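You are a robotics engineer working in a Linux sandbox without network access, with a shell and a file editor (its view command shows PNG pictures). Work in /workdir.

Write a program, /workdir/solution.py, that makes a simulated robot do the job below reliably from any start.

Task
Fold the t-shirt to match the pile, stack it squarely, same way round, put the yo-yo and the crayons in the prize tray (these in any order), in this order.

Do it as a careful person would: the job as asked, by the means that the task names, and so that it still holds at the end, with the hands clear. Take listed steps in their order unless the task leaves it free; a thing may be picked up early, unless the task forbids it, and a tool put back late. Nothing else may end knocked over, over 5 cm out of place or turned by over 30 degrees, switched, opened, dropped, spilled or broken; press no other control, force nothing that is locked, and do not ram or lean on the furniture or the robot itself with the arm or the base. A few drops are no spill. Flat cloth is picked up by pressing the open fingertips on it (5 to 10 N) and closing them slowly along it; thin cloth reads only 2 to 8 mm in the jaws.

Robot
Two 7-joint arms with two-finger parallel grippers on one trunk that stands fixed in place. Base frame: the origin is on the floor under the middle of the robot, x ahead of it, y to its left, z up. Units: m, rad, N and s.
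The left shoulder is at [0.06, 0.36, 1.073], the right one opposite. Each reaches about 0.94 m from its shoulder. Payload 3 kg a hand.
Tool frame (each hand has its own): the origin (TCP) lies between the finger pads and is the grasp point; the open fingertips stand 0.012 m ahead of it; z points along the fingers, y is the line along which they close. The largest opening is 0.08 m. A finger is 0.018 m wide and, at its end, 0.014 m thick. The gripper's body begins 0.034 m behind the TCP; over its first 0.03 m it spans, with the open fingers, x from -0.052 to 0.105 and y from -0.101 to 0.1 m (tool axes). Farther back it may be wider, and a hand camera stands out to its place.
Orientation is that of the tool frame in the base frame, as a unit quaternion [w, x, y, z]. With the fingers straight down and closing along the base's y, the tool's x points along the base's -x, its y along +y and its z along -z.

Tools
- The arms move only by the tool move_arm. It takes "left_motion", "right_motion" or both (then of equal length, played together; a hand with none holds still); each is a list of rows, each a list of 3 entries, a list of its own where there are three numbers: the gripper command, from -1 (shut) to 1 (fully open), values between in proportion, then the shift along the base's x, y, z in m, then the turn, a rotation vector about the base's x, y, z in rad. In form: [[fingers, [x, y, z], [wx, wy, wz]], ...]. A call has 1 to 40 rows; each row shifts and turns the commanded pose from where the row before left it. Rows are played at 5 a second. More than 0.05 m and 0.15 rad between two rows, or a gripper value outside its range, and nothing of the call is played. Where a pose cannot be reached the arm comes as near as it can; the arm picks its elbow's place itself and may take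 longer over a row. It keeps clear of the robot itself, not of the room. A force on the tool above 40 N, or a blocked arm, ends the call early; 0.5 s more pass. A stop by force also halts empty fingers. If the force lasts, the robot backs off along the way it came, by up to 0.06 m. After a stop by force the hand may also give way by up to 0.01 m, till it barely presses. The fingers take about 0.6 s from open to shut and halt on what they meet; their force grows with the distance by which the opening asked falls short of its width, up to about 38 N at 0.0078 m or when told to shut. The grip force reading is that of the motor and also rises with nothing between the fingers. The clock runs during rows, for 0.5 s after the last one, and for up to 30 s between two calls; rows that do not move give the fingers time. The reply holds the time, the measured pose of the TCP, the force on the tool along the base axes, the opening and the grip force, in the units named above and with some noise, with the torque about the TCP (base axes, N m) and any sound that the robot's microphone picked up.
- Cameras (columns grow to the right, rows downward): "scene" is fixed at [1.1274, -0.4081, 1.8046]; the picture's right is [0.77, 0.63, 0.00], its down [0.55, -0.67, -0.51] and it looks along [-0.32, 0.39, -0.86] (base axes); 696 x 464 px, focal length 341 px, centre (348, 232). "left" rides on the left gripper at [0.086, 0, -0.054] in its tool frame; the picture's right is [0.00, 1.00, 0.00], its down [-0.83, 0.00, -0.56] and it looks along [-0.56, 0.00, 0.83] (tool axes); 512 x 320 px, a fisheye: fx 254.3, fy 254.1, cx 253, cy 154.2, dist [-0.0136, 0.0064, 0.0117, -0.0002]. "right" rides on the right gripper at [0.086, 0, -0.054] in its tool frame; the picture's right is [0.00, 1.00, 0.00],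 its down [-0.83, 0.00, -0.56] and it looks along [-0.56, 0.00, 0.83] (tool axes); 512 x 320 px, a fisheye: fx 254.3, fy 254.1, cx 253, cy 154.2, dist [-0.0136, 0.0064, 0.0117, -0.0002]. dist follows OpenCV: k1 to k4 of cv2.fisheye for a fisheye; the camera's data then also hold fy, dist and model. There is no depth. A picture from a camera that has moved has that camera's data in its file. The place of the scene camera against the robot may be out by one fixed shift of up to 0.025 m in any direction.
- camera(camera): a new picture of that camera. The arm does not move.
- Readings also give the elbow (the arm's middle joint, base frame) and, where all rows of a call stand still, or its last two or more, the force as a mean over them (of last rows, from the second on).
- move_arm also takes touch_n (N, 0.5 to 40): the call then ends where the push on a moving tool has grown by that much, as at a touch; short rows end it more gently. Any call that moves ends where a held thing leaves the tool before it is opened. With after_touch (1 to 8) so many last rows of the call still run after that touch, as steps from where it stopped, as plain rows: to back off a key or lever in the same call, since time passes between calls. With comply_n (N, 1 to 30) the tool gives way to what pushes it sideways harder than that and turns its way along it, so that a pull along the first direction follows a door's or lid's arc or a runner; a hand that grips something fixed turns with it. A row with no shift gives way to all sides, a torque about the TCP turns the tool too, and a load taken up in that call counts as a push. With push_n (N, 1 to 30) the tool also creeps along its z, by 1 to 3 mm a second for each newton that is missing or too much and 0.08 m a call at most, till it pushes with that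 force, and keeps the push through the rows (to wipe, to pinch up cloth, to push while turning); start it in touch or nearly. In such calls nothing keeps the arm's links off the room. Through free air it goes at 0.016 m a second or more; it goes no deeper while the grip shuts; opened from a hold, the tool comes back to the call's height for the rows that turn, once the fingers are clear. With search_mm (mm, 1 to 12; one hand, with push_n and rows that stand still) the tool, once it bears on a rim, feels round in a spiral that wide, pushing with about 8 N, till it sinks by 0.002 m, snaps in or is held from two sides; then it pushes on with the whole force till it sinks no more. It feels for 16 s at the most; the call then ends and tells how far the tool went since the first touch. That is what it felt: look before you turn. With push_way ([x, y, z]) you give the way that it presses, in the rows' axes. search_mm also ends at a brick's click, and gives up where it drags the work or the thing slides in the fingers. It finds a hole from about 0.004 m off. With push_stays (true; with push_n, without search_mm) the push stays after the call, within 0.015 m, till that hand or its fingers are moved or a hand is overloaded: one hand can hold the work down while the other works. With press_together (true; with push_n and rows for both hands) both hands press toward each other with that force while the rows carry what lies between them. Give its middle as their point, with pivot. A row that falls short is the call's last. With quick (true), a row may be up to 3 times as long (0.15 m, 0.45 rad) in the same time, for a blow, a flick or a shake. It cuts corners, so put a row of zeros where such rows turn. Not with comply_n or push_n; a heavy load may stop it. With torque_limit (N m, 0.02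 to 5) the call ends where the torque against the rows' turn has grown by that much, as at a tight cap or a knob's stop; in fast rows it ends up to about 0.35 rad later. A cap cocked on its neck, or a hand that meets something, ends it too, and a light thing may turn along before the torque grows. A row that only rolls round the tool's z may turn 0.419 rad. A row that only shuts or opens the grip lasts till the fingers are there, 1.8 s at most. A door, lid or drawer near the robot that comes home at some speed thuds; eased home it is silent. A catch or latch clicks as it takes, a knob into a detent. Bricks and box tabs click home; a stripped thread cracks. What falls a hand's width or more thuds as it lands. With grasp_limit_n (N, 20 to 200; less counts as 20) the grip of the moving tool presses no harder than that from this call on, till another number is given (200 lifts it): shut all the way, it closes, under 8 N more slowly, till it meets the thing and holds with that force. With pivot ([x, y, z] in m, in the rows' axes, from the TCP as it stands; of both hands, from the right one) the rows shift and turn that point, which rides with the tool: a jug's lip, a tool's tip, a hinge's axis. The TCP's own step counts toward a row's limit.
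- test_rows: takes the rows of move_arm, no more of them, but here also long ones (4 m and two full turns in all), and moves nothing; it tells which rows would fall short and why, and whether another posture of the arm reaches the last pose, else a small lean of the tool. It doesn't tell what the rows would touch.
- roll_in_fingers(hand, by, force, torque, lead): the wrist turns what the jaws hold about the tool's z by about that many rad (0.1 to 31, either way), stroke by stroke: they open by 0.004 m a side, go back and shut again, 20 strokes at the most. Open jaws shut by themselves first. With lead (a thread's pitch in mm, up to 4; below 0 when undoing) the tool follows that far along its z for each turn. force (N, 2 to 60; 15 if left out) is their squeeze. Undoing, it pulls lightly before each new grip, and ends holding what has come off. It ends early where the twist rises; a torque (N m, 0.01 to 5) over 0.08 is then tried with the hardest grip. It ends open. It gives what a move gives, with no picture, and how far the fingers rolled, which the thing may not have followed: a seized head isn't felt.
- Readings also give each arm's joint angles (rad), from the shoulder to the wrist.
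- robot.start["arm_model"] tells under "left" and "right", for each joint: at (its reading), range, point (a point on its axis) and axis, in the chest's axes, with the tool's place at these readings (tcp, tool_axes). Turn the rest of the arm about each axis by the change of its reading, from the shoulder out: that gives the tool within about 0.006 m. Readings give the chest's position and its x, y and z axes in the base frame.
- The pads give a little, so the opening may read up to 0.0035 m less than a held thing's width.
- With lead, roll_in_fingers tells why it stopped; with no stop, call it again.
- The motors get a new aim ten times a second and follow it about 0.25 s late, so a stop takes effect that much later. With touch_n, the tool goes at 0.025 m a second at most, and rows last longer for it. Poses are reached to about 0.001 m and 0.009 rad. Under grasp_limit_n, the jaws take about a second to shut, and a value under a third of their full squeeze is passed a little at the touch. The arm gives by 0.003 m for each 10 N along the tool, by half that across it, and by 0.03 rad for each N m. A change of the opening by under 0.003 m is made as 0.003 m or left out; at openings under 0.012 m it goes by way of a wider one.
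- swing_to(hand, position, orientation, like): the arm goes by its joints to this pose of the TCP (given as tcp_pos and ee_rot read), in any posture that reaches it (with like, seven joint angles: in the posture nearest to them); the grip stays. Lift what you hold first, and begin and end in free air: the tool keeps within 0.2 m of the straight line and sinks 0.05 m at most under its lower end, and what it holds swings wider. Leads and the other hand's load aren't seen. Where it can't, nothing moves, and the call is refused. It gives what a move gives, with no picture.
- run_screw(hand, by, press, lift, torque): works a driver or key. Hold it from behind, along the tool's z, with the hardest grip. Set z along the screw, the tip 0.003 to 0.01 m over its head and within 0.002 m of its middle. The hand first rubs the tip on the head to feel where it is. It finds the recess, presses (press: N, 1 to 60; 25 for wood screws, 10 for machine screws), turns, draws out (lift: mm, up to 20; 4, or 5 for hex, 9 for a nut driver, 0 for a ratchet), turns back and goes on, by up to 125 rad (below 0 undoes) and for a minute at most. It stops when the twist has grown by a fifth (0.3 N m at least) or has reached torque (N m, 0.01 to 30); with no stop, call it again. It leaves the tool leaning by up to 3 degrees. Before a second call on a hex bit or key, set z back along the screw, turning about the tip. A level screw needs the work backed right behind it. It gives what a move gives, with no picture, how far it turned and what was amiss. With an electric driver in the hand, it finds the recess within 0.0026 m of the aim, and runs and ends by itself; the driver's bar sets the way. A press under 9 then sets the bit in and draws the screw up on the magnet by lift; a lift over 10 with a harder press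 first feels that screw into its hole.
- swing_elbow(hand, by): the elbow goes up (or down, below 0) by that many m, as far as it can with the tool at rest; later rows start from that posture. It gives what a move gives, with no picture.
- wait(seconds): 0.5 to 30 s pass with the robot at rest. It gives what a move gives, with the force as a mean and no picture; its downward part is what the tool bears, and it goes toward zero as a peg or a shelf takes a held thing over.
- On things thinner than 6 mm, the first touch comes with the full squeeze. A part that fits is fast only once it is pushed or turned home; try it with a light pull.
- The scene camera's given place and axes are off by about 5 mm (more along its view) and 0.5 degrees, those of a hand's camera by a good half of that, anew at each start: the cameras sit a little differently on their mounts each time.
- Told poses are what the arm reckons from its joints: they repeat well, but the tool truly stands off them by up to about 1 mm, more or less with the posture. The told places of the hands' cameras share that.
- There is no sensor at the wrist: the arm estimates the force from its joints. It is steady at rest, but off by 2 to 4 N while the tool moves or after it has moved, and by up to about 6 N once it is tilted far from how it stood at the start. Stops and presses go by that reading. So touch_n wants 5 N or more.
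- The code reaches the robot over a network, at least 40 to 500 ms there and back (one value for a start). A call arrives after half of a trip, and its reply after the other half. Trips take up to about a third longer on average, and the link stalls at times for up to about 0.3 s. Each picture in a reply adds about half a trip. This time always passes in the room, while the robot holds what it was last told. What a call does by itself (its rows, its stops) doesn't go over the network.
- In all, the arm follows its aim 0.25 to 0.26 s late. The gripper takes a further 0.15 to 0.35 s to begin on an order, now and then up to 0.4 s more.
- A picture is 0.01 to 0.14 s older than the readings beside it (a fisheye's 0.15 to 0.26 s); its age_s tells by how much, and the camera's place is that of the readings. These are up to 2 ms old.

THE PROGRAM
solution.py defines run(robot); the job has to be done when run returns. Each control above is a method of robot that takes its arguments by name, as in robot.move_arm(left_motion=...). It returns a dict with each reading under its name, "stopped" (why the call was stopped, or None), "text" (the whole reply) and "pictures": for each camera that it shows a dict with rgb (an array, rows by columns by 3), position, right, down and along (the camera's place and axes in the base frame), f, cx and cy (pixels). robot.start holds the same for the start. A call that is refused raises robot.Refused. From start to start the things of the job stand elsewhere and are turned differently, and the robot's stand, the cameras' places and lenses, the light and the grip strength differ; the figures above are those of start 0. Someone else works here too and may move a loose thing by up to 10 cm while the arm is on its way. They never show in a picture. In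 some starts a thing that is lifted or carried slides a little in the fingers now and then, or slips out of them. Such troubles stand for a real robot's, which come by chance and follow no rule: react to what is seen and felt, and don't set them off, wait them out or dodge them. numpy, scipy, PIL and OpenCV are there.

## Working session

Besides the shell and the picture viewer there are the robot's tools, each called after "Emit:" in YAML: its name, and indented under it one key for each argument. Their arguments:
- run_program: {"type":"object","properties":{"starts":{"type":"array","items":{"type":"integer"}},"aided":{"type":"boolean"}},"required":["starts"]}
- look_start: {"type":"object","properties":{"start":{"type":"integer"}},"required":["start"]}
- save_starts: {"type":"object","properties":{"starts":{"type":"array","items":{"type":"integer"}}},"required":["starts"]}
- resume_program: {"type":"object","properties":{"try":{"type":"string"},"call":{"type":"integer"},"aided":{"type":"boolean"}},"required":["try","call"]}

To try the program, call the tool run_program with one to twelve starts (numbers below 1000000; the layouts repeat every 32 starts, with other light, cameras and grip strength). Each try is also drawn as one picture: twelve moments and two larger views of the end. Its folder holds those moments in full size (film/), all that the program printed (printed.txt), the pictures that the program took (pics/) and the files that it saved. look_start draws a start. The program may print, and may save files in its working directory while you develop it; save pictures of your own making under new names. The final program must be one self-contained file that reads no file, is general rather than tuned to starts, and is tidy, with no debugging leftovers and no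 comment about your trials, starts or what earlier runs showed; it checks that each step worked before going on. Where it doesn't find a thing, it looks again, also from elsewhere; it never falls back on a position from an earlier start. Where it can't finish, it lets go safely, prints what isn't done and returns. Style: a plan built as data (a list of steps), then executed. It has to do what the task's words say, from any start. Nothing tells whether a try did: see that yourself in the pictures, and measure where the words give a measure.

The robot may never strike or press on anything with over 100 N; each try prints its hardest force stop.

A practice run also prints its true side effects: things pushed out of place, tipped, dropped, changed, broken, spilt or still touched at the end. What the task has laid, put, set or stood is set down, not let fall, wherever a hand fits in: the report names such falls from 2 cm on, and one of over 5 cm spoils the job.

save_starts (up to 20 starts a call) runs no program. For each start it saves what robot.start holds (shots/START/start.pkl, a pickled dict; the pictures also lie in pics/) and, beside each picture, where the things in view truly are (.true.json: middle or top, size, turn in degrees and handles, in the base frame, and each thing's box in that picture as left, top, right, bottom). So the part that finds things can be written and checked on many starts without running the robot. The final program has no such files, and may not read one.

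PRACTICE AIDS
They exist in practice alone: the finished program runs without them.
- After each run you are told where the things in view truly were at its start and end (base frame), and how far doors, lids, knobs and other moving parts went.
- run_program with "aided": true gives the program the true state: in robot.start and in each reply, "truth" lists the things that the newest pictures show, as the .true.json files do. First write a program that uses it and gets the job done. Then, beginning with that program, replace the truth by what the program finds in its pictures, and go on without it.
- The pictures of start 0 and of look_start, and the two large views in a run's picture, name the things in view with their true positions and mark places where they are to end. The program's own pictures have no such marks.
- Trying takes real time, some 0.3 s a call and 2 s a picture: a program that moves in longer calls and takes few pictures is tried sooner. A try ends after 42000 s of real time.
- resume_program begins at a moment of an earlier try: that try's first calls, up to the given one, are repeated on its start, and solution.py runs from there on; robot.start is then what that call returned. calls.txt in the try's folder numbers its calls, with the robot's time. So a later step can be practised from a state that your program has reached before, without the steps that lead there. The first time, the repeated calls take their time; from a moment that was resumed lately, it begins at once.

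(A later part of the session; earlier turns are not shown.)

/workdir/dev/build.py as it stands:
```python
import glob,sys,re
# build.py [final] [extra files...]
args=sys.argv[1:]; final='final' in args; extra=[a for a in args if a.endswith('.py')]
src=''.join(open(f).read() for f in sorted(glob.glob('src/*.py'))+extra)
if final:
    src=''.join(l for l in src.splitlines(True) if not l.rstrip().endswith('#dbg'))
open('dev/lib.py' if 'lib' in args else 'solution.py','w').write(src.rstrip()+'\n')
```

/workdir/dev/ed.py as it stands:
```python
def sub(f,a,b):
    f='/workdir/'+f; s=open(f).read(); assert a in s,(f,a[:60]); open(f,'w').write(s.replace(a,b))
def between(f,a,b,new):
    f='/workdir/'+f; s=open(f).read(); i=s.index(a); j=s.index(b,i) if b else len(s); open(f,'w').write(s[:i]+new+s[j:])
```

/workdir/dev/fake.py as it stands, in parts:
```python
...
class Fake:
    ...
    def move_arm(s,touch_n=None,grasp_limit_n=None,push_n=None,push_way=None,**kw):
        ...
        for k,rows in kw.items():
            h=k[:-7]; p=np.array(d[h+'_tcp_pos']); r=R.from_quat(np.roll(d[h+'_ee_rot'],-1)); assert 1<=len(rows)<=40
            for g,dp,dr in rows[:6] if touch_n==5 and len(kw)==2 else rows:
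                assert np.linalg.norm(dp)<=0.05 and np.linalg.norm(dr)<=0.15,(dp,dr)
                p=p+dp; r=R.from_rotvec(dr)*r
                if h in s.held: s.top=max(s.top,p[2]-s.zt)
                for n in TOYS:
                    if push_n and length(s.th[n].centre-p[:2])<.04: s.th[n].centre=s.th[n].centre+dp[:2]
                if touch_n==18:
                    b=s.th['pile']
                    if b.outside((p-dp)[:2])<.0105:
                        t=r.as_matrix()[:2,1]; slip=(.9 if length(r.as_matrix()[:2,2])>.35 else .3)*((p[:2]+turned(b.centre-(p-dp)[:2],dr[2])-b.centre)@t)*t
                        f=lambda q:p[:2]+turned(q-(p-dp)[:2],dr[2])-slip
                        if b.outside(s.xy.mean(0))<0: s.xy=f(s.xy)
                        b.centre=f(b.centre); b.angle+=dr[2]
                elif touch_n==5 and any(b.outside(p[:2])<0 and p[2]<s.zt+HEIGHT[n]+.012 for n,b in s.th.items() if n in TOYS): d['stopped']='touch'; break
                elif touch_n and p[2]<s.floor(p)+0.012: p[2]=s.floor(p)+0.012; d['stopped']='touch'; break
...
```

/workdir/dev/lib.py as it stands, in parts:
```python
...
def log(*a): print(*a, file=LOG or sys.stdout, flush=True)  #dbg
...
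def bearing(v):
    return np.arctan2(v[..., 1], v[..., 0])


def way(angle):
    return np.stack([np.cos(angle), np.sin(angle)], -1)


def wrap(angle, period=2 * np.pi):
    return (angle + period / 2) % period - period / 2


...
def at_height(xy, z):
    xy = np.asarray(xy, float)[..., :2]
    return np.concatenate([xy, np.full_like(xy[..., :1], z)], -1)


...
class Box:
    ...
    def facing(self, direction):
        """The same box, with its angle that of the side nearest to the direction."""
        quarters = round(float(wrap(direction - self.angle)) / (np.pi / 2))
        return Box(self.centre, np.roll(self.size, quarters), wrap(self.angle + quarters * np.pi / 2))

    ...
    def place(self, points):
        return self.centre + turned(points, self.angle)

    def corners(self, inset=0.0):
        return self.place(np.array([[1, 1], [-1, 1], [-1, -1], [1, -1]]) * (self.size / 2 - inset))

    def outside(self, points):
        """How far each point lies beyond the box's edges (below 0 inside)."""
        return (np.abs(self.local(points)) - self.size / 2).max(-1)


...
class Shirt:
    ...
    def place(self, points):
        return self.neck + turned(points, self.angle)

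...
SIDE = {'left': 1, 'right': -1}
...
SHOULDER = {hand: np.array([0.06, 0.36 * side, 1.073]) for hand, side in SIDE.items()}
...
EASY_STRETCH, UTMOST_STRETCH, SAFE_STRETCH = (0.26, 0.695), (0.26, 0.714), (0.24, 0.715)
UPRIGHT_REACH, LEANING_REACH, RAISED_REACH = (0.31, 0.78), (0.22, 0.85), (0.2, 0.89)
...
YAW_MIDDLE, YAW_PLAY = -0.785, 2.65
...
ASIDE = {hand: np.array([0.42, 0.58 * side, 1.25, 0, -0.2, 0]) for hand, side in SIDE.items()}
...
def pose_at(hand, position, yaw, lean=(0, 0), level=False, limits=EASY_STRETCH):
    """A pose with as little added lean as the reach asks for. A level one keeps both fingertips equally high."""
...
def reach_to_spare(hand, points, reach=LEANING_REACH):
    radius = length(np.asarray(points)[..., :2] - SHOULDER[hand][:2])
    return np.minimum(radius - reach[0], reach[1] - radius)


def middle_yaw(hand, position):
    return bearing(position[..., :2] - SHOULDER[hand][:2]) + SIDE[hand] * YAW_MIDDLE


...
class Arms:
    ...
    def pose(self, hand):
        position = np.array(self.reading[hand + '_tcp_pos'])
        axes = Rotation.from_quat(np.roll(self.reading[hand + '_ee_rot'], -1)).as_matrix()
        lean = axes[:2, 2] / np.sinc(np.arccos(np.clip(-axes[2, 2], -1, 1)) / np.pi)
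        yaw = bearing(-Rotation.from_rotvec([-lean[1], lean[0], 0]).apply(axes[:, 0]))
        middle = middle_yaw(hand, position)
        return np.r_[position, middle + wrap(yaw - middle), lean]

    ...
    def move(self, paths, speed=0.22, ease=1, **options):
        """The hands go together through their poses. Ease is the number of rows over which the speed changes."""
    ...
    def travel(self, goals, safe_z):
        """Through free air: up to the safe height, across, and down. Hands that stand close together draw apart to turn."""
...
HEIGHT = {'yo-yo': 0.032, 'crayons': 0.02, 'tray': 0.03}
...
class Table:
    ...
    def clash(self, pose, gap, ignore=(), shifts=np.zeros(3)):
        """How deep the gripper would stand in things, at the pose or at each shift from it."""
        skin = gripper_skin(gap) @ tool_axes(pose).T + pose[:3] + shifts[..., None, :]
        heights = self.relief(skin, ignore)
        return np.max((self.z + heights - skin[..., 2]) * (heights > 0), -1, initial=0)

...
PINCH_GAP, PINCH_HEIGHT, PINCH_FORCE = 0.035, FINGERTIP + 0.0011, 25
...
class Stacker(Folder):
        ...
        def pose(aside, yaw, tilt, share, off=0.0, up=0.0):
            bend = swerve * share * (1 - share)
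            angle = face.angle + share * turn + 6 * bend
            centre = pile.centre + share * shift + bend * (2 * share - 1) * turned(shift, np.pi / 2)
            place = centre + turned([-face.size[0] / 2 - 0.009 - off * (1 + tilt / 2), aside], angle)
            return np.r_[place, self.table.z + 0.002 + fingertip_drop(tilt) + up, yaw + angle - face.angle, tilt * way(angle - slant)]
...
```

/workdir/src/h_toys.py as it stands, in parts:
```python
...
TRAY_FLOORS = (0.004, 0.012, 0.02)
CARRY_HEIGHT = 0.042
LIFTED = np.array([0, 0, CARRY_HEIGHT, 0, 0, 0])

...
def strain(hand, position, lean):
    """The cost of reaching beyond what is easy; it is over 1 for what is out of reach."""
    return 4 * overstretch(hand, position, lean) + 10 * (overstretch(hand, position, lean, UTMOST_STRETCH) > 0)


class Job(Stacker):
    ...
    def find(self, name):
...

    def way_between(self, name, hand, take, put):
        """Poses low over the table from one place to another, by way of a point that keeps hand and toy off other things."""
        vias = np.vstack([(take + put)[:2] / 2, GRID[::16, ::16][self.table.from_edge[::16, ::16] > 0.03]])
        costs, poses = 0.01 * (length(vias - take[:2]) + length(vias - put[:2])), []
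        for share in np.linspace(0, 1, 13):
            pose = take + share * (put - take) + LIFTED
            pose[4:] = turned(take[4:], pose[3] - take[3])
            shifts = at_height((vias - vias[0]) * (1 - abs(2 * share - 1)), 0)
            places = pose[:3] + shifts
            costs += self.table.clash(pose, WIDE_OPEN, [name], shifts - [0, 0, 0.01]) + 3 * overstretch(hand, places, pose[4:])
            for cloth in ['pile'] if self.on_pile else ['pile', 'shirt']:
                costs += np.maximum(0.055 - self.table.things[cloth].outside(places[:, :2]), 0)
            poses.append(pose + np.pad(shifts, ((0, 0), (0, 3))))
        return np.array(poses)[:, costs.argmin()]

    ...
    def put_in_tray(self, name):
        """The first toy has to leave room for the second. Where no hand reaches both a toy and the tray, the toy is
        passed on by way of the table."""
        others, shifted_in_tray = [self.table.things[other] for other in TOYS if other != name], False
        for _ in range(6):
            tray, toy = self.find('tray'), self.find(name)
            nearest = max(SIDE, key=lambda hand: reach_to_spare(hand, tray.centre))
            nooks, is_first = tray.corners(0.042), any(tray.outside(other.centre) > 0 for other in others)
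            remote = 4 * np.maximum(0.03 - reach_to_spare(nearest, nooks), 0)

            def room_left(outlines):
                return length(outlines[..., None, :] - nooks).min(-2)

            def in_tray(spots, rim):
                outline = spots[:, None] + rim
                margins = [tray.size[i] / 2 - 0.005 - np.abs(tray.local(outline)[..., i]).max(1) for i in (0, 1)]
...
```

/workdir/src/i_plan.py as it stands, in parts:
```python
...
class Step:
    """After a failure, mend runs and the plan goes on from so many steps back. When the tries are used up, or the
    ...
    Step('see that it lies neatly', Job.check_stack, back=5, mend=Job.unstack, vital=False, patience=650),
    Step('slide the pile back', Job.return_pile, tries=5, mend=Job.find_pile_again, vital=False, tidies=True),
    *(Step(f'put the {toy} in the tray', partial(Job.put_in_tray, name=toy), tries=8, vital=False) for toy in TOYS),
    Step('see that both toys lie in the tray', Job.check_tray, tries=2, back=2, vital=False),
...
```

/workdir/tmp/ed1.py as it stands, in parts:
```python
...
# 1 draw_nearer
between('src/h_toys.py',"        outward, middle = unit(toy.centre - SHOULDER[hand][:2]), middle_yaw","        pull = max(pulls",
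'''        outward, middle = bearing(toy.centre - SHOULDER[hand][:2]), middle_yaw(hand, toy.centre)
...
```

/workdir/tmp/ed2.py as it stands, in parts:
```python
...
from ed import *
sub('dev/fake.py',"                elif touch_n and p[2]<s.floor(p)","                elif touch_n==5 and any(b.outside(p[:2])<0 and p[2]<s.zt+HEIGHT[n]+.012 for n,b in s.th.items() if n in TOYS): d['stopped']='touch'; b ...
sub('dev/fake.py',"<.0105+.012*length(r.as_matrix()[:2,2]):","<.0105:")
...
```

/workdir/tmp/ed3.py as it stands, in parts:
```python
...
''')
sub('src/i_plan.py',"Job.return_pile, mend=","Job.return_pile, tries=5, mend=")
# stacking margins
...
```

```bash
cd /workdir && python3 - <<'E'
import sys; sys.path.insert(0,'dev')
from ed import *
sub('src/h_toys.py','''    def way_between(self''','''    def draw_tray_in(self):
        """Hooks the fingertips behind the near rim of a tray at the very end of the reach, and draws it in a little."""
        arms, tray = self.arms, self.find('tray')
        hand = max(SIDE, key=lambda hand: reach_to_spare(hand, tray.centre))
        if reach_to_spare(hand, tray.centre) > -TRAY_PULL:
            return
        face, middle = tray.facing(bearing(tray.centre - SHOULDER[hand][:2])), middle_yaw(hand, tray.centre)
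        hook = pose_at(hand, at_height(face.place([0.026 - face.size[0] / 2, 0]), self.table.z + HEIGHT['tray']),
                       middle + wrap(face.angle + np.pi - middle), limits=UTMOST_STRETCH)
        hook[3] = np.clip(hook[3], middle - YAW_PLAY, middle + YAW_PLAY)
        drawn = hook - np.pad((TRAY_PULL + 0.008) * way(face.angle), (0, 4))
        log('draw_tray_in', hook, strain(hand, hook[:3], hook[4:]), [self.table.clash(pose, 0.03, ['tray']) for pose in (hook, drawn)])  #dbg
        if strain(hand, hook[:3], hook[4:]) < 1 and not any(self.table.clash(pose, 0.03, ['tray']) for pose in (hook, drawn)):
            arms.gap[hand] = 0.03
            arms.travel({**ASIDE, hand: hook + LIFTED}, self.table.z + 0.14)
            arms.move({hand: [hook, drawn]}, speed=0.02, touch_n=10)
            arms.move({hand: arms.pose(hand) + LIFTED}, speed=0.05)

    def way_between(self''')
sub('src/h_toys.py',"CARRY_HEIGHT = 0.042\n","TRAY_PULL, CARRY_HEIGHT = 0.03, 0.042\n")
sub('src/i_plan.py',"    *(Step(f'put the","    Step('bring the tray within reach', Job.draw_tray_in, tries=1, vital=False),\n    *(Step(f'put the")
sub('dev/fake.py',"                if touch_n==18:","""                if touch_n==10 and abs(g+.25)<.01 and -.018<s.th['tray'].outside(p[:2])<0: s.th['tray'].centre=s.th['tray'].centre+dp[:2]
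                if touch_n==18:""")
E
python3 dev/build.py lib && OMP_NUM_THREADS=1 python3 dev/t_fake.py 1056 0 202 55| cut -c1-300; grep -h "^plan \|draw_tray_in\|found tray" tmp/f_start{0,1056,202,55}/log.txt | uniq | cut -c1-180
```

```text
1056 32s sim448 diag flat side strip turned cl17 cr29 yl17 yr37 toys2 off[0.015 0.005] Trouble: the shirt does not lie neatly|Trouble: the cloth is out of reach|Trouble: the shirt does not lie neatly|Trouble: the cloth is out of reach|Trouble: the shirt does not lie neatly|Not done: see that it lies
0 33s sim475 yl17 diag flat side strip one turned cl17 cr29 yl17 yr37 toys1 off[0.014 0.004] Trouble: the yo-yo is not in the tray|Trouble: the yo-yo is not in the tray|Not done: see that both toys lie in the tray
202 30s sim465 one diag flat side strip turned cl17 cr37 yl17 yr29 toys2 off[0.016 0.004] All done.
55 27s sim379 yl17 one diag flat side strip turned cl17 cr21 yl21 toys2 off[0.015 0.005] All done.
   found tray Box(centre=array([ 0.966, -0.322]), size=array([0.18 , 0.136]), angle=np.float64(1.0146300205421277))
draw_tray_in [ 0.93  -0.3    0.77   2.585  0.509  0.035] 0.07408822845174479 [np.float64(0.007879799565483347), np.float64(0.0654809370701217)]
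   found tray Box(centre=array([ 0.965, -0.322]), size=array([0.179, 0.136]), angle=np.float64(1.0141970571279082))
plan None
   found tray Box(centre=array([ 0.965, -0.322]), size=array([0.179, 0.136]), angle=np.float64(1.0141970571279082))
plan (np.float64(0.013449524299585645), 'left', array([ 0.836,  0.362,  0.758, -1.414,  0.016, -0.099]), array([ 0.64 , -0.1  ,  0.758, -1.434,  0.014, -0.099]))
   found tray Box(centre=array([ 0.965, -0.322]), size=array([0.179, 0.136]), angle=np.float64(1.0141970571279082))
plan (np.float64(0.23526464200452177), 'right', array([ 0.638, -0.079,  0.758,  1.695,  0.087, -0.695]), array([ 0.924, -0.347,  0.77 ,  3.227,  0.697,  0.059]))
   found tray Box(centre=array([ 0.965, -0.322]), size=array([0.179, 0.136]), angle=np.float64(1.0141970571279082))
plan (np.float64(0.008410544564298662), 'left', array([ 0.82 ,  0.463,  0.758, -0.524, -0.   ,  0.   ]), array([ 0.64 , -0.1  ,  0.758, -0.534, -0.   ,  0.   ]))
   found tray Box(centre=array([ 0.965, -0.322]), size=array([0.179, 0.136]), angle=np.float64(1.0141970571279082))
plan (np.float64(0.23946249819251453), 'right', array([ 0.644, -0.09 ,  0.758,  1.309, -0.181, -0.676]), array([ 0.931, -0.28 ,  0.778,  2.627,  0.609, -0.345]))
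   found tray Box(centre=array([ 0.965, -0.322]), size=array([0.179, 0.136]), angle=np.float64(1.0141970571279082))
   found tray Box(centre=array([ 0.965, -0.322]), size=array([0.18 , 0.136]), angle=np.float64(1.0121970231492585))
draw_tray_in [ 0.93  -0.3    0.769  2.583  0.509  0.035] 0.07353743254164025 [np.float64(-0.0), np.float64(0.030542137595655383)]
   found tray Box(centre=array([ 0.966, -0.322]), size=array([0.18 , 0.136]), angle=np.float64(1.0146300205421277))
plan None
   found tray Box(centre=array([ 0.965, -0.322]), size=array([0.18 , 0.136]), angle=np.float64(1.0121970231492585))
plan (np.float64(0.013115406900354828), 'left', array([ 0.835,  0.379,  0.757, -1.414, -0.   ,  0.   ]), array([ 0.64 , -0.1  ,  0.757, -1.429, -0.   ,  0.   ]))
   found tray Box(centre=array([ 0.966, -0.322]), size=array([0.18 , 0.136]), angle=np.float64(1.0121970231492585))
plan (np.float64(0.23486800227897597), 'right', array([ 0.638, -0.079,  0.757,  1.695,  0.087, -0.695]), array([ 0.924, -0.347,  0.769,  3.227,  0.697,  0.06 ]))
   found tray Box(centre=array([ 0.965, -0.322]), size=array([0.18 , 0.136]), angle=np.float64(1.0153025352964))
   found tray Box(centre=array([ 0.965, -0.322]), size=array([0.18 , 0.136]), angle=np.float64(1.0121970231492585))
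plan (np.float64(0.1187439265244363), 'left', array([ 0.928,  0.224,  0.757, -3.142,  0.7  ,  0.   ]), array([ 0.626, -0.101,  0.757, -3.079,  0.699,  0.044]))
   found tray Box(centre=array([ 0.965, -0.322]), size=array([0.179, 0.136]), angle=np.float64(1.0164888404039758))
plan (np.float64(0.2514173811411569), 'right', array([ 0.644, -0.1  ,  0.757,  1.309, -0.181, -0.676]), array([ 0.925, -0.34 ,  0.777,  3.077,  0.699, -0.045]))
   found tray Box(centre=array([ 0.965, -0.322]), size=array([0.179, 0.136]), angle=np.float64(1.0141970571279082))
   found tray Box(centre=array([ 0.957, -0.441]), size=array([0.178, 0.14 ]), angle=np.float64(1.3780957161131067))
draw_tray_in [ 0.914 -0.432  0.763  2.949  0.389 -0.033] 0.07171087254771358 [np.float64(0.038323632067667535), np.float64(0.038323632067667535)]
   found tray Box(centre=array([ 0.957, -0.44 ]), size=array([0.178, 0.14 ]), angle=np.float64(1.3734008294274058))
plan None
   found tray Box(centre=array([ 0.957, -0.44 ]), size=array([0.178, 0.14 ]), angle=np.float64(1.3780954497969975))
plan (np.float64(0.013126581845841192), 'left', array([ 0.827,  0.346,  0.751, -1.893,  0.   ,  0.   ]), array([ 0.64 , -0.14 ,  0.751, -1.912,  0.   ,  0.   ]))
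   found tray Box(centre=array([ 0.957, -0.44 ]), size=array([0.178, 0.14 ]), angle=np.float64(1.3734008294274058))
plan (np.float64(0.15867265939821057), 'right', array([ 0.647, -0.121,  0.751,  1.219, -0.241, -0.657]), array([ 0.934, -0.396,  0.771,  2.946,  0.687, -0.136]))
   found tray Box(centre=array([ 0.957, -0.44 ]), size=array([0.178, 0.14 ]), angle=np.float64(1.3780954497969975))
   found tray Box(centre=array([ 0.957, -0.44 ]), size=array([0.178, 0.14 ]), angle=np.float64(1.3734008294274058))
plan None
   found tray Box(centre=array([ 0.957, -0.44 ]), size=array([0.178, 0.14 ]), angle=np.float64(1.3780954497969975))
plan (np.float64(0.013259812072179567), 'left', array([ 0.839,  0.224,  0.751, -0.524,  0.087, -0.05 ]), array([ 0.66 , -0.14 ,  0.751, -0.562,  0.085, -0.053]))
   found tray Box(centre=array([ 0.957, -0.44 ]), size=array([0.178, 0.14 ]), angle=np.float64(1.3734008294274058))
plan (np.float64(0.08730340016497581), 'right', array([ 0.665, -0.131,  0.751,  1.047, -0.3  , -0.52 ]), array([ 0.915, -0.465,  0.763,  3.096,  0.599, -0.028]))
   found tray Box(centre=array([ 0.957, -0.44 ]), size=array([0.178, 0.14 ]), angle=np.float64(1.3780954497969975))
   found tray Box(centre=array([ 0.957, -0.44 ]), size=array([0.178, 0.14 ]), angle=np.float64(1.3734008294274058))
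   found tray Box(centre=array([0.852, 0.029]), size=array([0.178, 0.136]), angle=np.float64(1.5385494407356721))
   found tray Box(centre=array([0.853, 0.029]), size=array([0.177, 0.135]), angle=np.float64(1.5707963267948966))
plan None
   found tray Box(centre=array([0.852, 0.029]), size=array([0.177, 0.135]), angle=np.float64(1.5350971850146025))
plan (np.float64(0.006072348836237281), 'left', array([ 0.774,  0.642,  0.759, -0.205, -0.   ,  0.   ]), array([ 0.66 ,  0.2  ,  0.759, -0.148, -0.   ,  0.   ]))
   found tray Box(centre=array([0.852, 0.029]), size=array([0.176, 0.136]), angle=np.float64(1.53632729912211))
plan (np.float64(0.09265456689368698), 'right', array([ 0.639,  0.203,  0.759,  2.993,  0.445, -0.067]), array([ 0.825, -0.007,  0.763,  3.492,  0.423,  0.154]))
   found tray Box(centre=array([0.852, 0.029]), size=array([0.176, 0.136]), angle=np.float64(1.53632729912211))
plan (np.float64(0.06826606553804215), 'left', array([ 0.701,  0.74 ,  0.759, -0.262,  0.386, -0.104]), array([ 0.845,  0.075,  0.763, -1.03 ,  0.206, -0.343]))
   found tray Box(centre=array([0.852, 0.029]), size=array([0.176, 0.136]), angle=np.float64(1.53632729912211))
```

```bash
cd /workdir && python3 - <<'E'
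import sys; sys.path.insert(0,'dev')
from ed import *
s="    Step('bring the tray within reach', Job.draw_tray_in, tries=1, vital=False),\n"
sub('src/i_plan.py',s,'')
sub('src/i_plan.py',"    Step('slide the pile back'",s+"    Step('slide the pile back'")
E
python3 dev/build.py lib && OMP_NUM_THREADS=1 python3 dev/t_fake.py 1056 0 202| cut -c1-300; grep -h "^plan \|draw_tray_in\|found tray\|^pile" tmp/f_start{0,1056,202}/log.txt | cut -c1-180 | awk '{k=substr($0,1,48); if (k!=p && !(k in s)) print; s[k]; p=k}'
```

```text
1056 32s sim450 diag flat side strip turned cl17 cr37 yl17 yr29 toys2 off[0.015 0.005] Trouble: the shirt does not lie neatly|Trouble: the cloth is out of reach|Trouble: the shirt does not lie neatly|Trouble: the cloth is out of reach|Trouble: the shirt does not lie neatly|Not done: see that it lies
0 32s sim478 yl17 diag flat side strip one turned cl17 cr37 yl17 yr29 toys2 off[0.014 0.004] All done.
202 26s sim475 one diag flat side strip turned cl17 cr37 yl17 yr37 toys2 off[0.016 0.004] All done.
pile Box(centre=array([ 0.672, -0.382]), size=array([0.24 , 0.215]), angle=np.float64(-0.11974224735463324))
pile Box(centre=array([ 0.657, -0.226]), size=array([0.239, 0.214]), angle=np.float64(0.32171948035100995))
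   found tray Box(centre=array([ 0.966, -0.322]), size=array([0.18 , 0.136]), angle=np.float64(1.0146300205421277))
draw_tray_in [ 0.93  -0.3    0.77   2.585  0.509  0.035] 0.07408822845174479 [np.float64(-0.0), np.float64(-0.0)]
   found tray Box(centre=array([ 0.934, -0.303]), size=array([0.18 , 0.132]), angle=np.float64(1.0121970231492585))
plan None
   found tray Box(centre=array([ 0.933, -0.302]), size=array([0.179, 0.134]), angle=np.float64(1.0121970231492585))
plan (np.float64(0.012697733936422638), 'left', array([ 0.836,  0.362,  0.758, -1.414,  0.016, -0.099]), array([ 0.64 , -0.1  ,  0.758, -1.434,  0.014, -0.099]))
plan (np.float64(0.18218838912572116), 'right', array([ 0.638, -0.079,  0.758,  1.695,  0.087, -0.695]), array([ 0.924, -0.272,  0.778,  3.251,  0.696,  0.076]))
   found tray Box(centre=array([ 0.934, -0.302]), size=array([0.179, 0.134]), angle=np.float64(1.008874796268412))
plan (np.float64(0.007663672893774542), 'left', array([ 0.82 ,  0.463,  0.758, -0.524, -0.   ,  0.   ]), array([ 0.64 , -0.1  ,  0.758, -0.534, -0.   ,  0.   ]))
plan (np.float64(0.08145285669870311), 'right', array([ 0.641, -0.1  ,  0.758,  1.309, -0.181, -0.676]), array([ 0.925, -0.345,  0.77 ,  3.251,  0.696,  0.077]))
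pile Box(centre=array([ 0.701, -0.387]), size=array([0.239, 0.215]), angle=np.float64(-0.13956282376754814))
pile Box(centre=array([ 0.672, -0.189]), size=array([0.239, 0.214]), angle=np.float64(0.29903996721838144))
   found tray Box(centre=array([ 0.965, -0.322]), size=array([0.18 , 0.136]), angle=np.float64(1.0121970231492585))
draw_tray_in [ 0.93  -0.3    0.769  2.583  0.509  0.035] 0.07353743254164025 [np.float64(-0.0), np.float64(-0.0)]
plan (np.float64(0.012363643554322604), 'left', array([ 0.835,  0.379,  0.757, -1.414, -0.   ,  0.   ]), array([ 0.64 , -0.1  ,  0.757, -1.429, -0.   ,  0.   ]))
plan (np.float64(0.18330331035133235), 'right', array([ 0.638, -0.079,  0.757,  1.695,  0.087, -0.695]), array([ 0.924, -0.272,  0.777,  3.251,  0.696,  0.076]))
plan (np.float64(0.11799199466109885), 'left', array([ 0.928,  0.224,  0.757, -3.142,  0.7  ,  0.   ]), array([ 0.626, -0.101,  0.757, -3.079,  0.699,  0.044]))
plan (np.float64(0.08103604660073527), 'right', array([ 0.644, -0.1  ,  0.757,  1.309, -0.181, -0.676]), array([ 0.925, -0.345,  0.769,  3.251,  0.696,  0.077]))
pile Box(centre=array([ 0.721, -0.421]), size=array([0.241, 0.215]), angle=np.float64(0.03661094155850986))
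pile Box(centre=array([ 0.668, -0.243]), size=array([0.238, 0.215]), angle=np.float64(0.47607073778322695))
   found tray Box(centre=array([ 0.957, -0.441]), size=array([0.178, 0.14 ]), angle=np.float64(1.3780957161131067))
draw_tray_in [ 0.914 -0.432  0.763  2.949  0.389 -0.033] 0.07171087254771358 [np.float64(-0.0), np.float64(-0.0)]
   found tray Box(centre=array([ 0.921, -0.433]), size=array([0.178, 0.136]), angle=np.float64(1.3825747535924564))
   found tray Box(centre=array([ 0.92 , -0.433]), size=array([0.178, 0.137]), angle=np.float64(1.3825747535924564))
plan (np.float64(0.012505227485076969), 'left', array([ 0.827,  0.346,  0.751, -1.893,  0.   ,  0.   ]), array([ 0.64 , -0.14 ,  0.751, -1.912,  0.   ,  0.   ]))
plan (np.float64(0.09332721447531514), 'right', array([ 0.64 , -0.141,  0.751,  1.219, -0.241, -0.657]), array([ 0.925, -0.4  ,  0.771,  3.25 ,  0.696,  0.076]))
plan (np.float64(0.012640688021170339), 'left', array([ 0.839,  0.224,  0.751, -0.524,  0.087, -0.05 ]), array([ 0.64 , -0.16 ,  0.751, -0.562,  0.085, -0.053]))
plan (np.float64(0.15830144360968096), 'right', array([ 0.64 , -0.16 ,  0.751,  1.047, -0.35 , -0.606]), array([ 0.925, -0.47 ,  0.771,  3.25 ,  0.696,  0.076]))
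```

```bash
cd /workdir && python3 - <<'E'
import sys; sys.path.insert(0,'dev')
from ed import *
between('src/h_toys.py',"    def draw_tray_in","    def way_between",'''    def draw_tray_in(self):
        """Where the hands do not reach two of the tray's corners, one hooks its near rim and draws it in a little."""
        arms, table, tray = self.arms, self.table, self.find('tray')
        hand = max(SIDE, key=lambda hand: reach_to_spare(hand, tray.centre))
        if np.sum(reach_to_spare(hand, tray.corners(NOOK), RAISED_REACH) > 0) > 1:
            return
        face = tray.facing(bearing(tray.centre - SHOULDER[hand][:2]))
        inside = at_height(face.place([0.026 - face.size[0] / 2, 0]), table.z + HEIGHT['tray'])
        middle = middle_yaw(hand, inside)
        yaw = middle + np.clip(wrap(face.angle + np.pi - middle), -YAW_PLAY, YAW_PLAY)
        hook = pose_at(hand, inside, yaw, limits=UTMOST_STRETCH)
        path = [hook, hook - np.pad(0.036 * way(face.angle), (0, 4))]
        log('draw_tray_in', hook, strain(hand, hook[:3], hook[4:]), [table.clash(pose, PINCH_GAP, ['tray']) for pose in path])  #dbg
        if strain(hand, inside, hook[4:]) < 1 and not any(table.clash(pose, PINCH_GAP, ['tray']) for pose in path):
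            arms.gap[hand] = PINCH_GAP
            arms.travel({**ASIDE, hand: hook + LIFTED}, table.z + 0.14)
            arms.move({hand: path}, speed=0.02, touch_n=10)
            arms.move({hand: arms.pose(hand) + LIFTED}, speed=0.05)

''')
sub('src/h_toys.py',"TRAY_PULL, CARRY_HEIGHT = 0.03, 0.042\n","# A toy in a corner of the tray has its middle this far from the edges.\nNOOK = 0.042\nCARRY_HEIGHT = 0.042\n")
sub('src/h_toys.py',"tray.corners(0.042)","tray.corners(NOOK)")
sub('dev/fake.py',"abs(g+.25)<.01","abs(g+.125)<.01")
E
python3 dev/build.py lib && OMP_NUM_THREADS=1 python3 dev/t_fake.py 0 202| cut -c1-300; grep -h "draw_tray_in" tmp/f_start{0,202}/log.txt | cut -c1-180; python3 dev/build.py; rm -r old/src_034; cp -r src old/src_034
```

```text
0 28s sim475 yl17 diag flat side strip one turned cl17 cr29 yl17 yr37 toys2 off[0.014 0.004] All done.
202 26s sim466 one diag flat side strip turned cl17 cr37 yl17 yr29 toys2 off[0.016 0.004] All done.
draw_tray_in [ 0.93  -0.3    0.77   2.585  0.509  0.035] 0.07408822845174479 [np.float64(-0.0), np.float64(-0.0)]
```

Emit:
run_program:
  starts: [234,235,236,237,238,239,240,241,242,243,244,0]

```text
start 234: the program ran to its end; ended at 523 s after 187 calls; force stops 0; side effects: none; picture: runs/042_start234/film.png
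truly, at the start (base frame, m): orange t-shirt middle [0.653, 0.473, 0.766], its own corners (two of the hem, then the upper outer ends) [[0.672, 0.416, 0.745], [0.627, 0.445, 0.741], [0.686, 0.48, 0.74], [0.507, 0.48, 0.746]], the middle of its top edge [0.617, 0.515, 0.741], 21% lying open; yo-yo middle [0.895, 0.355, 0.755], turned -78.0 degrees; tray top [0.905, -0.291, 0.743], turned -101.0 degrees; crayons middle [0.885, 0.492, 0.749], turned -109.0 degrees; folded orange t-shirt middle [0.668, -0.272, 0.77], turned -88.0 degrees; folded orange t-shirt middle [0.666, -0.28, 0.749], turned -91.0 degrees
truly, at the end (base frame, m): orange t-shirt middle [0.67, -0.258, 0.794], its own corners (two of the hem, then the upper outer ends) [[0.788, -0.194, 0.792], [0.798, -0.287, 0.789], [0.706, -0.258, 0.786], [0.72, -0.24, 0.788]], the middle of its top edge [0.78, -0.246, 0.787], 28% lying open; yo-yo middle [0.896, -0.324, 0.759], turned 54.0 degrees; tray top [0.906, -0.291, 0.743], turned -101.0 degrees; crayons middle [0.917, -0.259, 0.753], turned -10.0 degrees
All done.

start 235: the program ran to its end; ended at 363 s after 137 calls; force stops 0; side effects: none; picture: runs/042_start235/film.png
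truly, at the start (base frame, m): orange t-shirt middle [0.426, 0.192, 0.773], its own corners (two of the hem, then the upper outer ends) [[0.446, 0.136, 0.752], [0.401, 0.165, 0.748], [0.46, 0.2, 0.748], [0.28, 0.2, 0.754]], the middle of its top edge [0.39, 0.235, 0.748], 20% lying open; yo-yo middle [0.624, 0.113, 0.763], turned -153.0 degrees; tray top [0.828, -0.422, 0.751], turned -90.0 degrees; crayons middle [0.608, 0.373, 0.757], turned -72.0 degrees; pizza box leaflet middle [0.8, 0.22, 0.879], turned -83.0 degrees
truly, at the end (base frame, m): orange t-shirt middle [0.505, -0.185, 0.767], its own corners (two of the hem, then the upper outer ends) [[0.588, -0.215, 0.773], [0.615, -0.293, 0.769], [0.541, -0.068, 0.75], [0.5, -0.105, 0.748]], the middle of its top edge [0.431, -0.009, 0.755], 31% lying open; yo-yo middle [0.624, 0.113, 0.763], turned -153.0 degrees; tray top [0.828, -0.422, 0.751], turned -90.0 degrees; crayons middle [0.608, 0.373, 0.757], turned -72.0 degrees
Trouble: the yo-yo is not between the fingers
Trouble: the yo-yo is not between the fingers
Trouble: the yo-yo is not between the fingers
Trouble: the yo-yo is not between the fingers
Trouble: the yo-yo is not between the fingers
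Trouble: the right hand holds no cloth
Trouble: the right hand holds no cloth
Trouble: the right hand holds no cloth
Trouble: the right hand holds no cloth
Not done: move the toys out of the way; lay the shirt flat; fold its sides under; see that they are even; slide the pile to where both hands reach it; fold the shirt in half onto the pile; see that it lies neatly; bring the tray within reach; put the crayons in the tray; put the yo-yo in the tray; see that both toys lie in the tray

start 236: the program ran to its end; ended at 619 s after 668 calls; force stops 0; side effects: none; picture: runs/042_start236/film.png
truly, at the start (base frame, m): orange t-shirt middle [0.453, 0.114, 0.773], its own corners (two of the hem, then the upper outer ends) [[0.476, 0.059, 0.753], [0.429, 0.086, 0.749], [0.486, 0.124, 0.748], [0.307, 0.113, 0.754]], the middle of its top edge [0.414, 0.154, 0.749], 20% lying open; yo-yo middle [0.641, -0.02, 0.763], turned 123.0 degrees; tray top [0.677, -0.555, 0.751], turned -132.0 degrees; crayons middle [0.651, 0.188, 0.757], turned -90.0 degrees; pizza box leaflet middle [0.826, 0.026, 0.88], turned -96.0 degrees; prize tray middle [0.677, -0.555, 0.762], turned -132.0 degrees
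truly, at the end (base frame, m): orange t-shirt middle [0.37, -0.568, 0.799], its own corners (two of the hem, then the upper outer ends) [[0.512, -0.456, 0.788], [0.456, -0.613, 0.796], [0.42, -0.6, 0.802], [0.414, -0.522, 0.794]], the middle of its top edge [0.481, -0.601, 0.79], 31% lying open; yo-yo middle [0.702, -0.534, 0.767], turned 123.0 degrees; tray top [0.678, -0.561, 0.751], turned -132.0 degrees; crayons middle [0.656, -0.59, 0.761], turned -58.0 degrees
All done.

start 237: the program ran to its end; ended at 449 s after 181 calls; force stops 0; side effects: none; picture: runs/042_start237/film.png
truly, at the start (base frame, m): orange t-shirt middle [0.509, 0.267, 0.761], its own corners (two of the hem, then the upper outer ends) [[0.54, 0.215, 0.741], [0.49, 0.235, 0.737], [0.541, 0.281, 0.736], [0.365, 0.244, 0.742]], the middle of its top edge [0.466, 0.301, 0.737], 20% lying open; yo-yo middle [0.722, 0.235, 0.751], turned 54.0 degrees; tray top [0.83, -0.353, 0.739], turned -81.0 degrees; crayons middle [0.691, 0.403, 0.745], turned -96.0 degrees
truly, at the end (base frame, m): orange t-shirt middle [0.457, -0.396, 0.791], its own corners (two of the hem, then the upper outer ends) [[0.583, -0.366, 0.785], [0.58, -0.462, 0.792], [0.478, -0.407, 0.781], [0.515, -0.406, 0.786]], the middle of its top edge [0.567, -0.425, 0.789], 28% lying open; yo-yo middle [0.831, -0.382, 0.755], turned 4.0 degrees; tray top [0.83, -0.353, 0.739], turned -81.0 degrees; crayons middle [0.824, -0.32, 0.749], turned -16.0 degrees
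All done.

start 238: the program ran to its end; ended at 495 s after 190 calls; force stops 0; side effects: none; picture: runs/042_start238/film.png
truly, at the start (base frame, m): orange t-shirt middle [0.583, 0.275, 0.773], its own corners (two of the hem, then the upper outer ends) [[0.608, 0.22, 0.752], [0.561, 0.245, 0.748], [0.616, 0.286, 0.748], [0.437, 0.267, 0.754]], the middle of its top edge [0.543, 0.313, 0.748], 21% lying open; yo-yo middle [0.728, 0.149, 0.763], turned 26.0 degrees; tray top [0.886, -0.478, 0.751], turned -121.0 degrees; crayons middle [0.802, 0.37, 0.757], turned 58.0 degrees; folded orange t-shirt middle [0.521, -0.388, 0.778], turned -85.0 degrees; folded orange t-shirt middle [0.524, -0.39, 0.757], turned -88.0 degrees
truly, at the end (base frame, m): orange t-shirt middle [0.516, -0.387, 0.801], its own corners (two of the hem, then the upper outer ends) [[0.637, -0.289, 0.806], [0.654, -0.444, 0.788], [0.558, -0.431, 0.797], [0.555, -0.334, 0.793]], the middle of its top edge [0.634, -0.384, 0.818], 28% lying open; yo-yo middle [0.865, -0.5, 0.767], turned -27.0 degrees; tray top [0.886, -0.478, 0.751], turned -121.0 degrees; crayons middle [0.901, -0.444, 0.761], turned 148.0 degrees
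Trouble: the yo-yo is not in the jaws
All done.

start 239: the program ran to its end; ended at 576 s after 202 calls; force stops 0; side effects: none; picture: runs/042_start239/film.png
truly, at the start (base frame, m): orange t-shirt middle [0.625, 0.268, 0.776], its own corners (two of the hem, then the upper outer ends) [[0.652, 0.215, 0.755], [0.603, 0.237, 0.751], [0.657, 0.28, 0.751], [0.479, 0.254, 0.756]], the middle of its top edge [0.583, 0.305, 0.751], 21% lying open; yo-yo middle [0.82, 0.283, 0.765], turned 35.0 degrees; tray top [0.873, -0.444, 0.753], turned -66.0 degrees; crayons middle [0.811, 0.406, 0.759], turned 151.0 degrees; folded orange t-shirt middle [0.607, -0.366, 0.781], turned -77.0 degrees; folded orange t-shirt middle [0.609, -0.367, 0.76], turned -79.0 degrees
truly, at the end (base frame, m): orange t-shirt middle [0.598, -0.37, 0.804], its own corners (two of the hem, then the upper outer ends) [[0.707, -0.259, 0.795], [0.706, -0.36, 0.806], [0.636, -0.361, 0.808], [0.651, -0.344, 0.802]], the middle of its top edge [0.708, -0.348, 0.8], 29% lying open; yo-yo middle [0.861, -0.41, 0.769], turned 29.0 degrees; tray top [0.873, -0.444, 0.753], turned -66.0 degrees; crayons middle [0.889, -0.475, 0.763], turned -174.0 degrees
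Trouble: the yo-yo is not between the fingers
All done.

start 240: the program ran to its end; ended at 59 s after 32 calls; force stops 0; side effects: none; picture: runs/042_start240/film.png
truly, at the start (base frame, m): orange t-shirt middle [0.71, 0.516, 0.759], its own corners (two of the hem, then the upper outer ends) [[0.682, 0.569, 0.738], [0.731, 0.547, 0.735], [0.677, 0.504, 0.734], [0.855, 0.529, 0.74]], the middle of its top edge [0.751, 0.479, 0.735], 20% lying open; yo-yo middle [0.497, 0.579, 0.749], turned -26.0 degrees; tray top [0.416, 1.115, 0.737], turned 118.0 degrees; crayons middle [0.593, 0.345, 0.743], turned 87.0 degrees; pizza box leaflet middle [0.309, 0.501, 0.866], turned 94.0 degrees
truly, at the end (base frame, m): orange t-shirt middle [0.71, 0.516, 0.759], its own corners (two of the hem, then the upper outer ends) [[0.682, 0.569, 0.738], [0.731, 0.547, 0.735], [0.677, 0.504, 0.734], [0.855, 0.529, 0.74]], the middle of its top edge [0.751, 0.479, 0.735], 20% lying open; yo-yo middle [0.497, 0.579, 0.749], turned -26.0 degrees; tray top [0.416, 1.115, 0.737], turned 118.0 degrees; crayons middle [0.593, 0.345, 0.743], turned 87.0 degrees
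Trouble: not found: pile
Trouble: not found: pile
Not done: find the things on the table; feel the height of the table; measure the pile; move the toys out of the way; lay the shirt flat; fold its sides under; see that they are even; slide the pile to where both hands reach it; fold the shirt in half onto the pile; see that it lies neatly; bring the tray within reach; put the crayons in the tray; put the yo-yo in the tray; see that both toys lie in the tray

start 241: the program ran to its end; ended at 471 s after 187 calls; force stops 0; side effects: none; picture: runs/042_start241/film.png
truly, at the start (base frame, m): orange t-shirt middle [0.527, 0.359, 0.773], its own corners (two of the hem, then the upper outer ends) [[0.541, 0.301, 0.752], [0.499, 0.334, 0.748], [0.561, 0.363, 0.748], [0.382, 0.38, 0.753]], the middle of its top edge [0.495, 0.404, 0.748], 20% lying open; yo-yo middle [0.721, 0.244, 0.762], turned -6.0 degrees; tray top [0.731, -0.334, 0.75], turned -93.0 degrees; crayons middle [0.732, 0.337, 0.756], turned 76.0 degrees; prize tray middle [0.731, -0.334, 0.761], turned -93.0 degrees; folded orange t-shirt middle [0.46, -0.389, 0.778], turned -95.0 degrees; folded orange t-shirt middle [0.457, -0.398, 0.757], turned -98.0 degrees
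truly, at the end (base frame, m): orange t-shirt middle [0.449, -0.378, 0.8], its own corners (two of the hem, then the upper outer ends) [[0.575, -0.307, 0.799], [0.571, -0.44, 0.8], [0.475, -0.397, 0.797], [0.501, -0.36, 0.793]], the middle of its top edge [0.563, -0.378, 0.79], 29% lying open; yo-yo middle [0.73, -0.358, 0.766], turned -1.0 degrees; tray top [0.731, -0.334, 0.75], turned -93.0 degrees; crayons middle [0.728, -0.296, 0.76], turned 22.0 degrees
All done.

start 242: the program ran to its end; ended at 454 s after 172 calls; force stops 0; side effects: none; picture: runs/042_start242/film.png
truly, at the start (base frame, m): orange t-shirt middle [0.437, 0.207, 0.775], its own corners (two of the hem, then the upper outer ends) [[0.466, 0.155, 0.754], [0.417, 0.176, 0.751], [0.47, 0.22, 0.75], [0.292, 0.19, 0.756]], the middle of its top edge [0.395, 0.243, 0.751], 20% lying open; yo-yo middle [0.66, 0.191, 0.765], turned 141.0 degrees; tray top [0.837, -0.471, 0.753], turned -88.0 degrees; crayons middle [0.57, 0.354, 0.759], turned -98.0 degrees
truly, at the end (base frame, m): orange t-shirt middle [0.515, -0.557, 0.803], its own corners (two of the hem, then the upper outer ends) [[0.64, -0.5, 0.799], [0.653, -0.597, 0.799], [0.534, -0.569, 0.803], [0.569, -0.537, 0.803]], the middle of its top edge [0.621, -0.558, 0.803], 28% lying open; yo-yo middle [0.837, -0.503, 0.769], turned 180.0 degrees; tray top [0.837, -0.471, 0.753], turned -88.0 degrees; crayons middle [0.832, -0.44, 0.763], turned -5.0 degrees
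All done.

start 243: the program ran to its end; ended at 576 s after 221 calls; force stops 0; side effects: none; picture: runs/042_start243/film.png
truly, at the start (base frame, m): orange t-shirt middle [0.467, 0.15, 0.773], its own corners (two of the hem, then the upper outer ends) [[0.486, 0.094, 0.752], [0.441, 0.123, 0.749], [0.501, 0.158, 0.748], [0.321, 0.16, 0.754]], the middle of its top edge [0.431, 0.193, 0.749], 20% lying open; yo-yo middle [0.658, 0.101, 0.763], turned -107.0 degrees; tray top [0.76, -0.482, 0.751], turned -118.0 degrees; crayons middle [0.692, 0.218, 0.757], turned -69.0 degrees; pizza box leaflet middle [0.854, 0.172, 0.88], turned -88.0 degrees; folded orange t-shirt middle [0.483, -0.513, 0.778], turned -70.0 degrees
truly, at the end (base frame, m): orange t-shirt middle [0.468, -0.51, 0.8], its own corners (two of the hem, then the upper outer ends) [[0.557, -0.395, 0.798], [0.622, -0.517, 0.802], [0.486, -0.494, 0.793], [0.505, -0.469, 0.795]], the middle of its top edge [0.576, -0.472, 0.805], 29% lying open; yo-yo middle [0.743, -0.513, 0.767], turned 147.0 degrees; tray top [0.76, -0.482, 0.751], turned -118.0 degrees; crayons middle [0.774, -0.453, 0.761], turned -50.0 degrees
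Trouble: the crayons is not in the jaws
Trouble: something is in the way of the yo-yo
Trouble: a move ended early (stopped in row 14 (right hand): the held thing left the tool; the commanded pose is now the measured one)
All done.

start 244: the program ran to its end; ended at 466 s after 186 calls; force stops 0; side effects: none; picture: runs/042_start244/film.png
truly, at the start (base frame, m): orange t-shirt middle [0.465, 0.063, 0.767], its own corners (two of the hem, then the upper outer ends) [[0.479, 0.005, 0.747], [0.437, 0.038, 0.743], [0.499, 0.067, 0.742], [0.32, 0.085, 0.748]], the middle of its top edge [0.433, 0.109, 0.743], 21% lying open; yo-yo middle [0.642, 0.018, 0.757], turned 97.0 degrees; tray top [0.82, -0.526, 0.745], turned -80.0 degrees; crayons middle [0.704, 0.187, 0.751], turned -56.0 degrees
truly, at the end (base frame, m): orange t-shirt middle [0.476, -0.58, 0.797], its own corners (two of the hem, then the upper outer ends) [[0.601, -0.536, 0.791], [0.596, -0.653, 0.797], [0.51, -0.595, 0.788], [0.513, -0.573, 0.795]], the middle of its top edge [0.594, -0.575, 0.789], 28% lying open; yo-yo middle [0.812, -0.489, 0.761], turned -4.0 degrees; tray top [0.82, -0.526, 0.745], turned -80.0 degrees; crayons middle [0.829, -0.559, 0.755], turned -11.0 degrees
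All done.

start 0: the program ran to its end; ended at 807 s after 271 calls; force stops 0; side effects: none; picture: runs/042_start0/film.png
truly, at the start (base frame, m): orange t-shirt middle [0.716, 0.252, 0.766], its own corners (two of the hem, then the upper outer ends) [[0.733, 0.195, 0.745], [0.689, 0.227, 0.742], [0.75, 0.258, 0.741], [0.571, 0.268, 0.747]], the middle of its top edge [0.683, 0.297, 0.742], 21% lying open; yo-yo middle [0.946, 0.224, 0.756], turned -23.0 degrees; tray top [0.964, -0.324, 0.744], turned -122.0 degrees; crayons middle [0.945, 0.382, 0.75], turned 99.0 degrees
truly, at the end (base frame, m): orange t-shirt middle [0.675, -0.385, 0.794], its own corners (two of the hem, then the upper outer ends) [[0.817, -0.318, 0.788], [0.804, -0.451, 0.792], [0.706, -0.399, 0.786], [0.711, -0.38, 0.787]], the middle of its top edge [0.775, -0.372, 0.798], 28% lying open; yo-yo middle [0.928, -0.274, 0.76], turned 177.0 degrees; tray top [0.936, -0.312, 0.744], turned -126.0 degrees; crayons middle [0.911, -0.334, 0.754], turned -173.0 degrees
Trouble: the yo-yo is not between the fingers
Trouble: a move ended early (stopped in row 4 (left hand): the held thing left the tool; the commanded pose is now the measured one)
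Trouble: a move ended early (stopped in row 14 (left hand): the held thing left the tool; the commanded pose is now the measured one)
Trouble: a move ended early (stopped in row 9 (left hand): the held thing left the tool; the commanded pose is now the measured one)
Trouble: a move ended early (stopped in row 5 (left hand): the held thing left the tool; the commanded pose is now the measured one)
All done.
```

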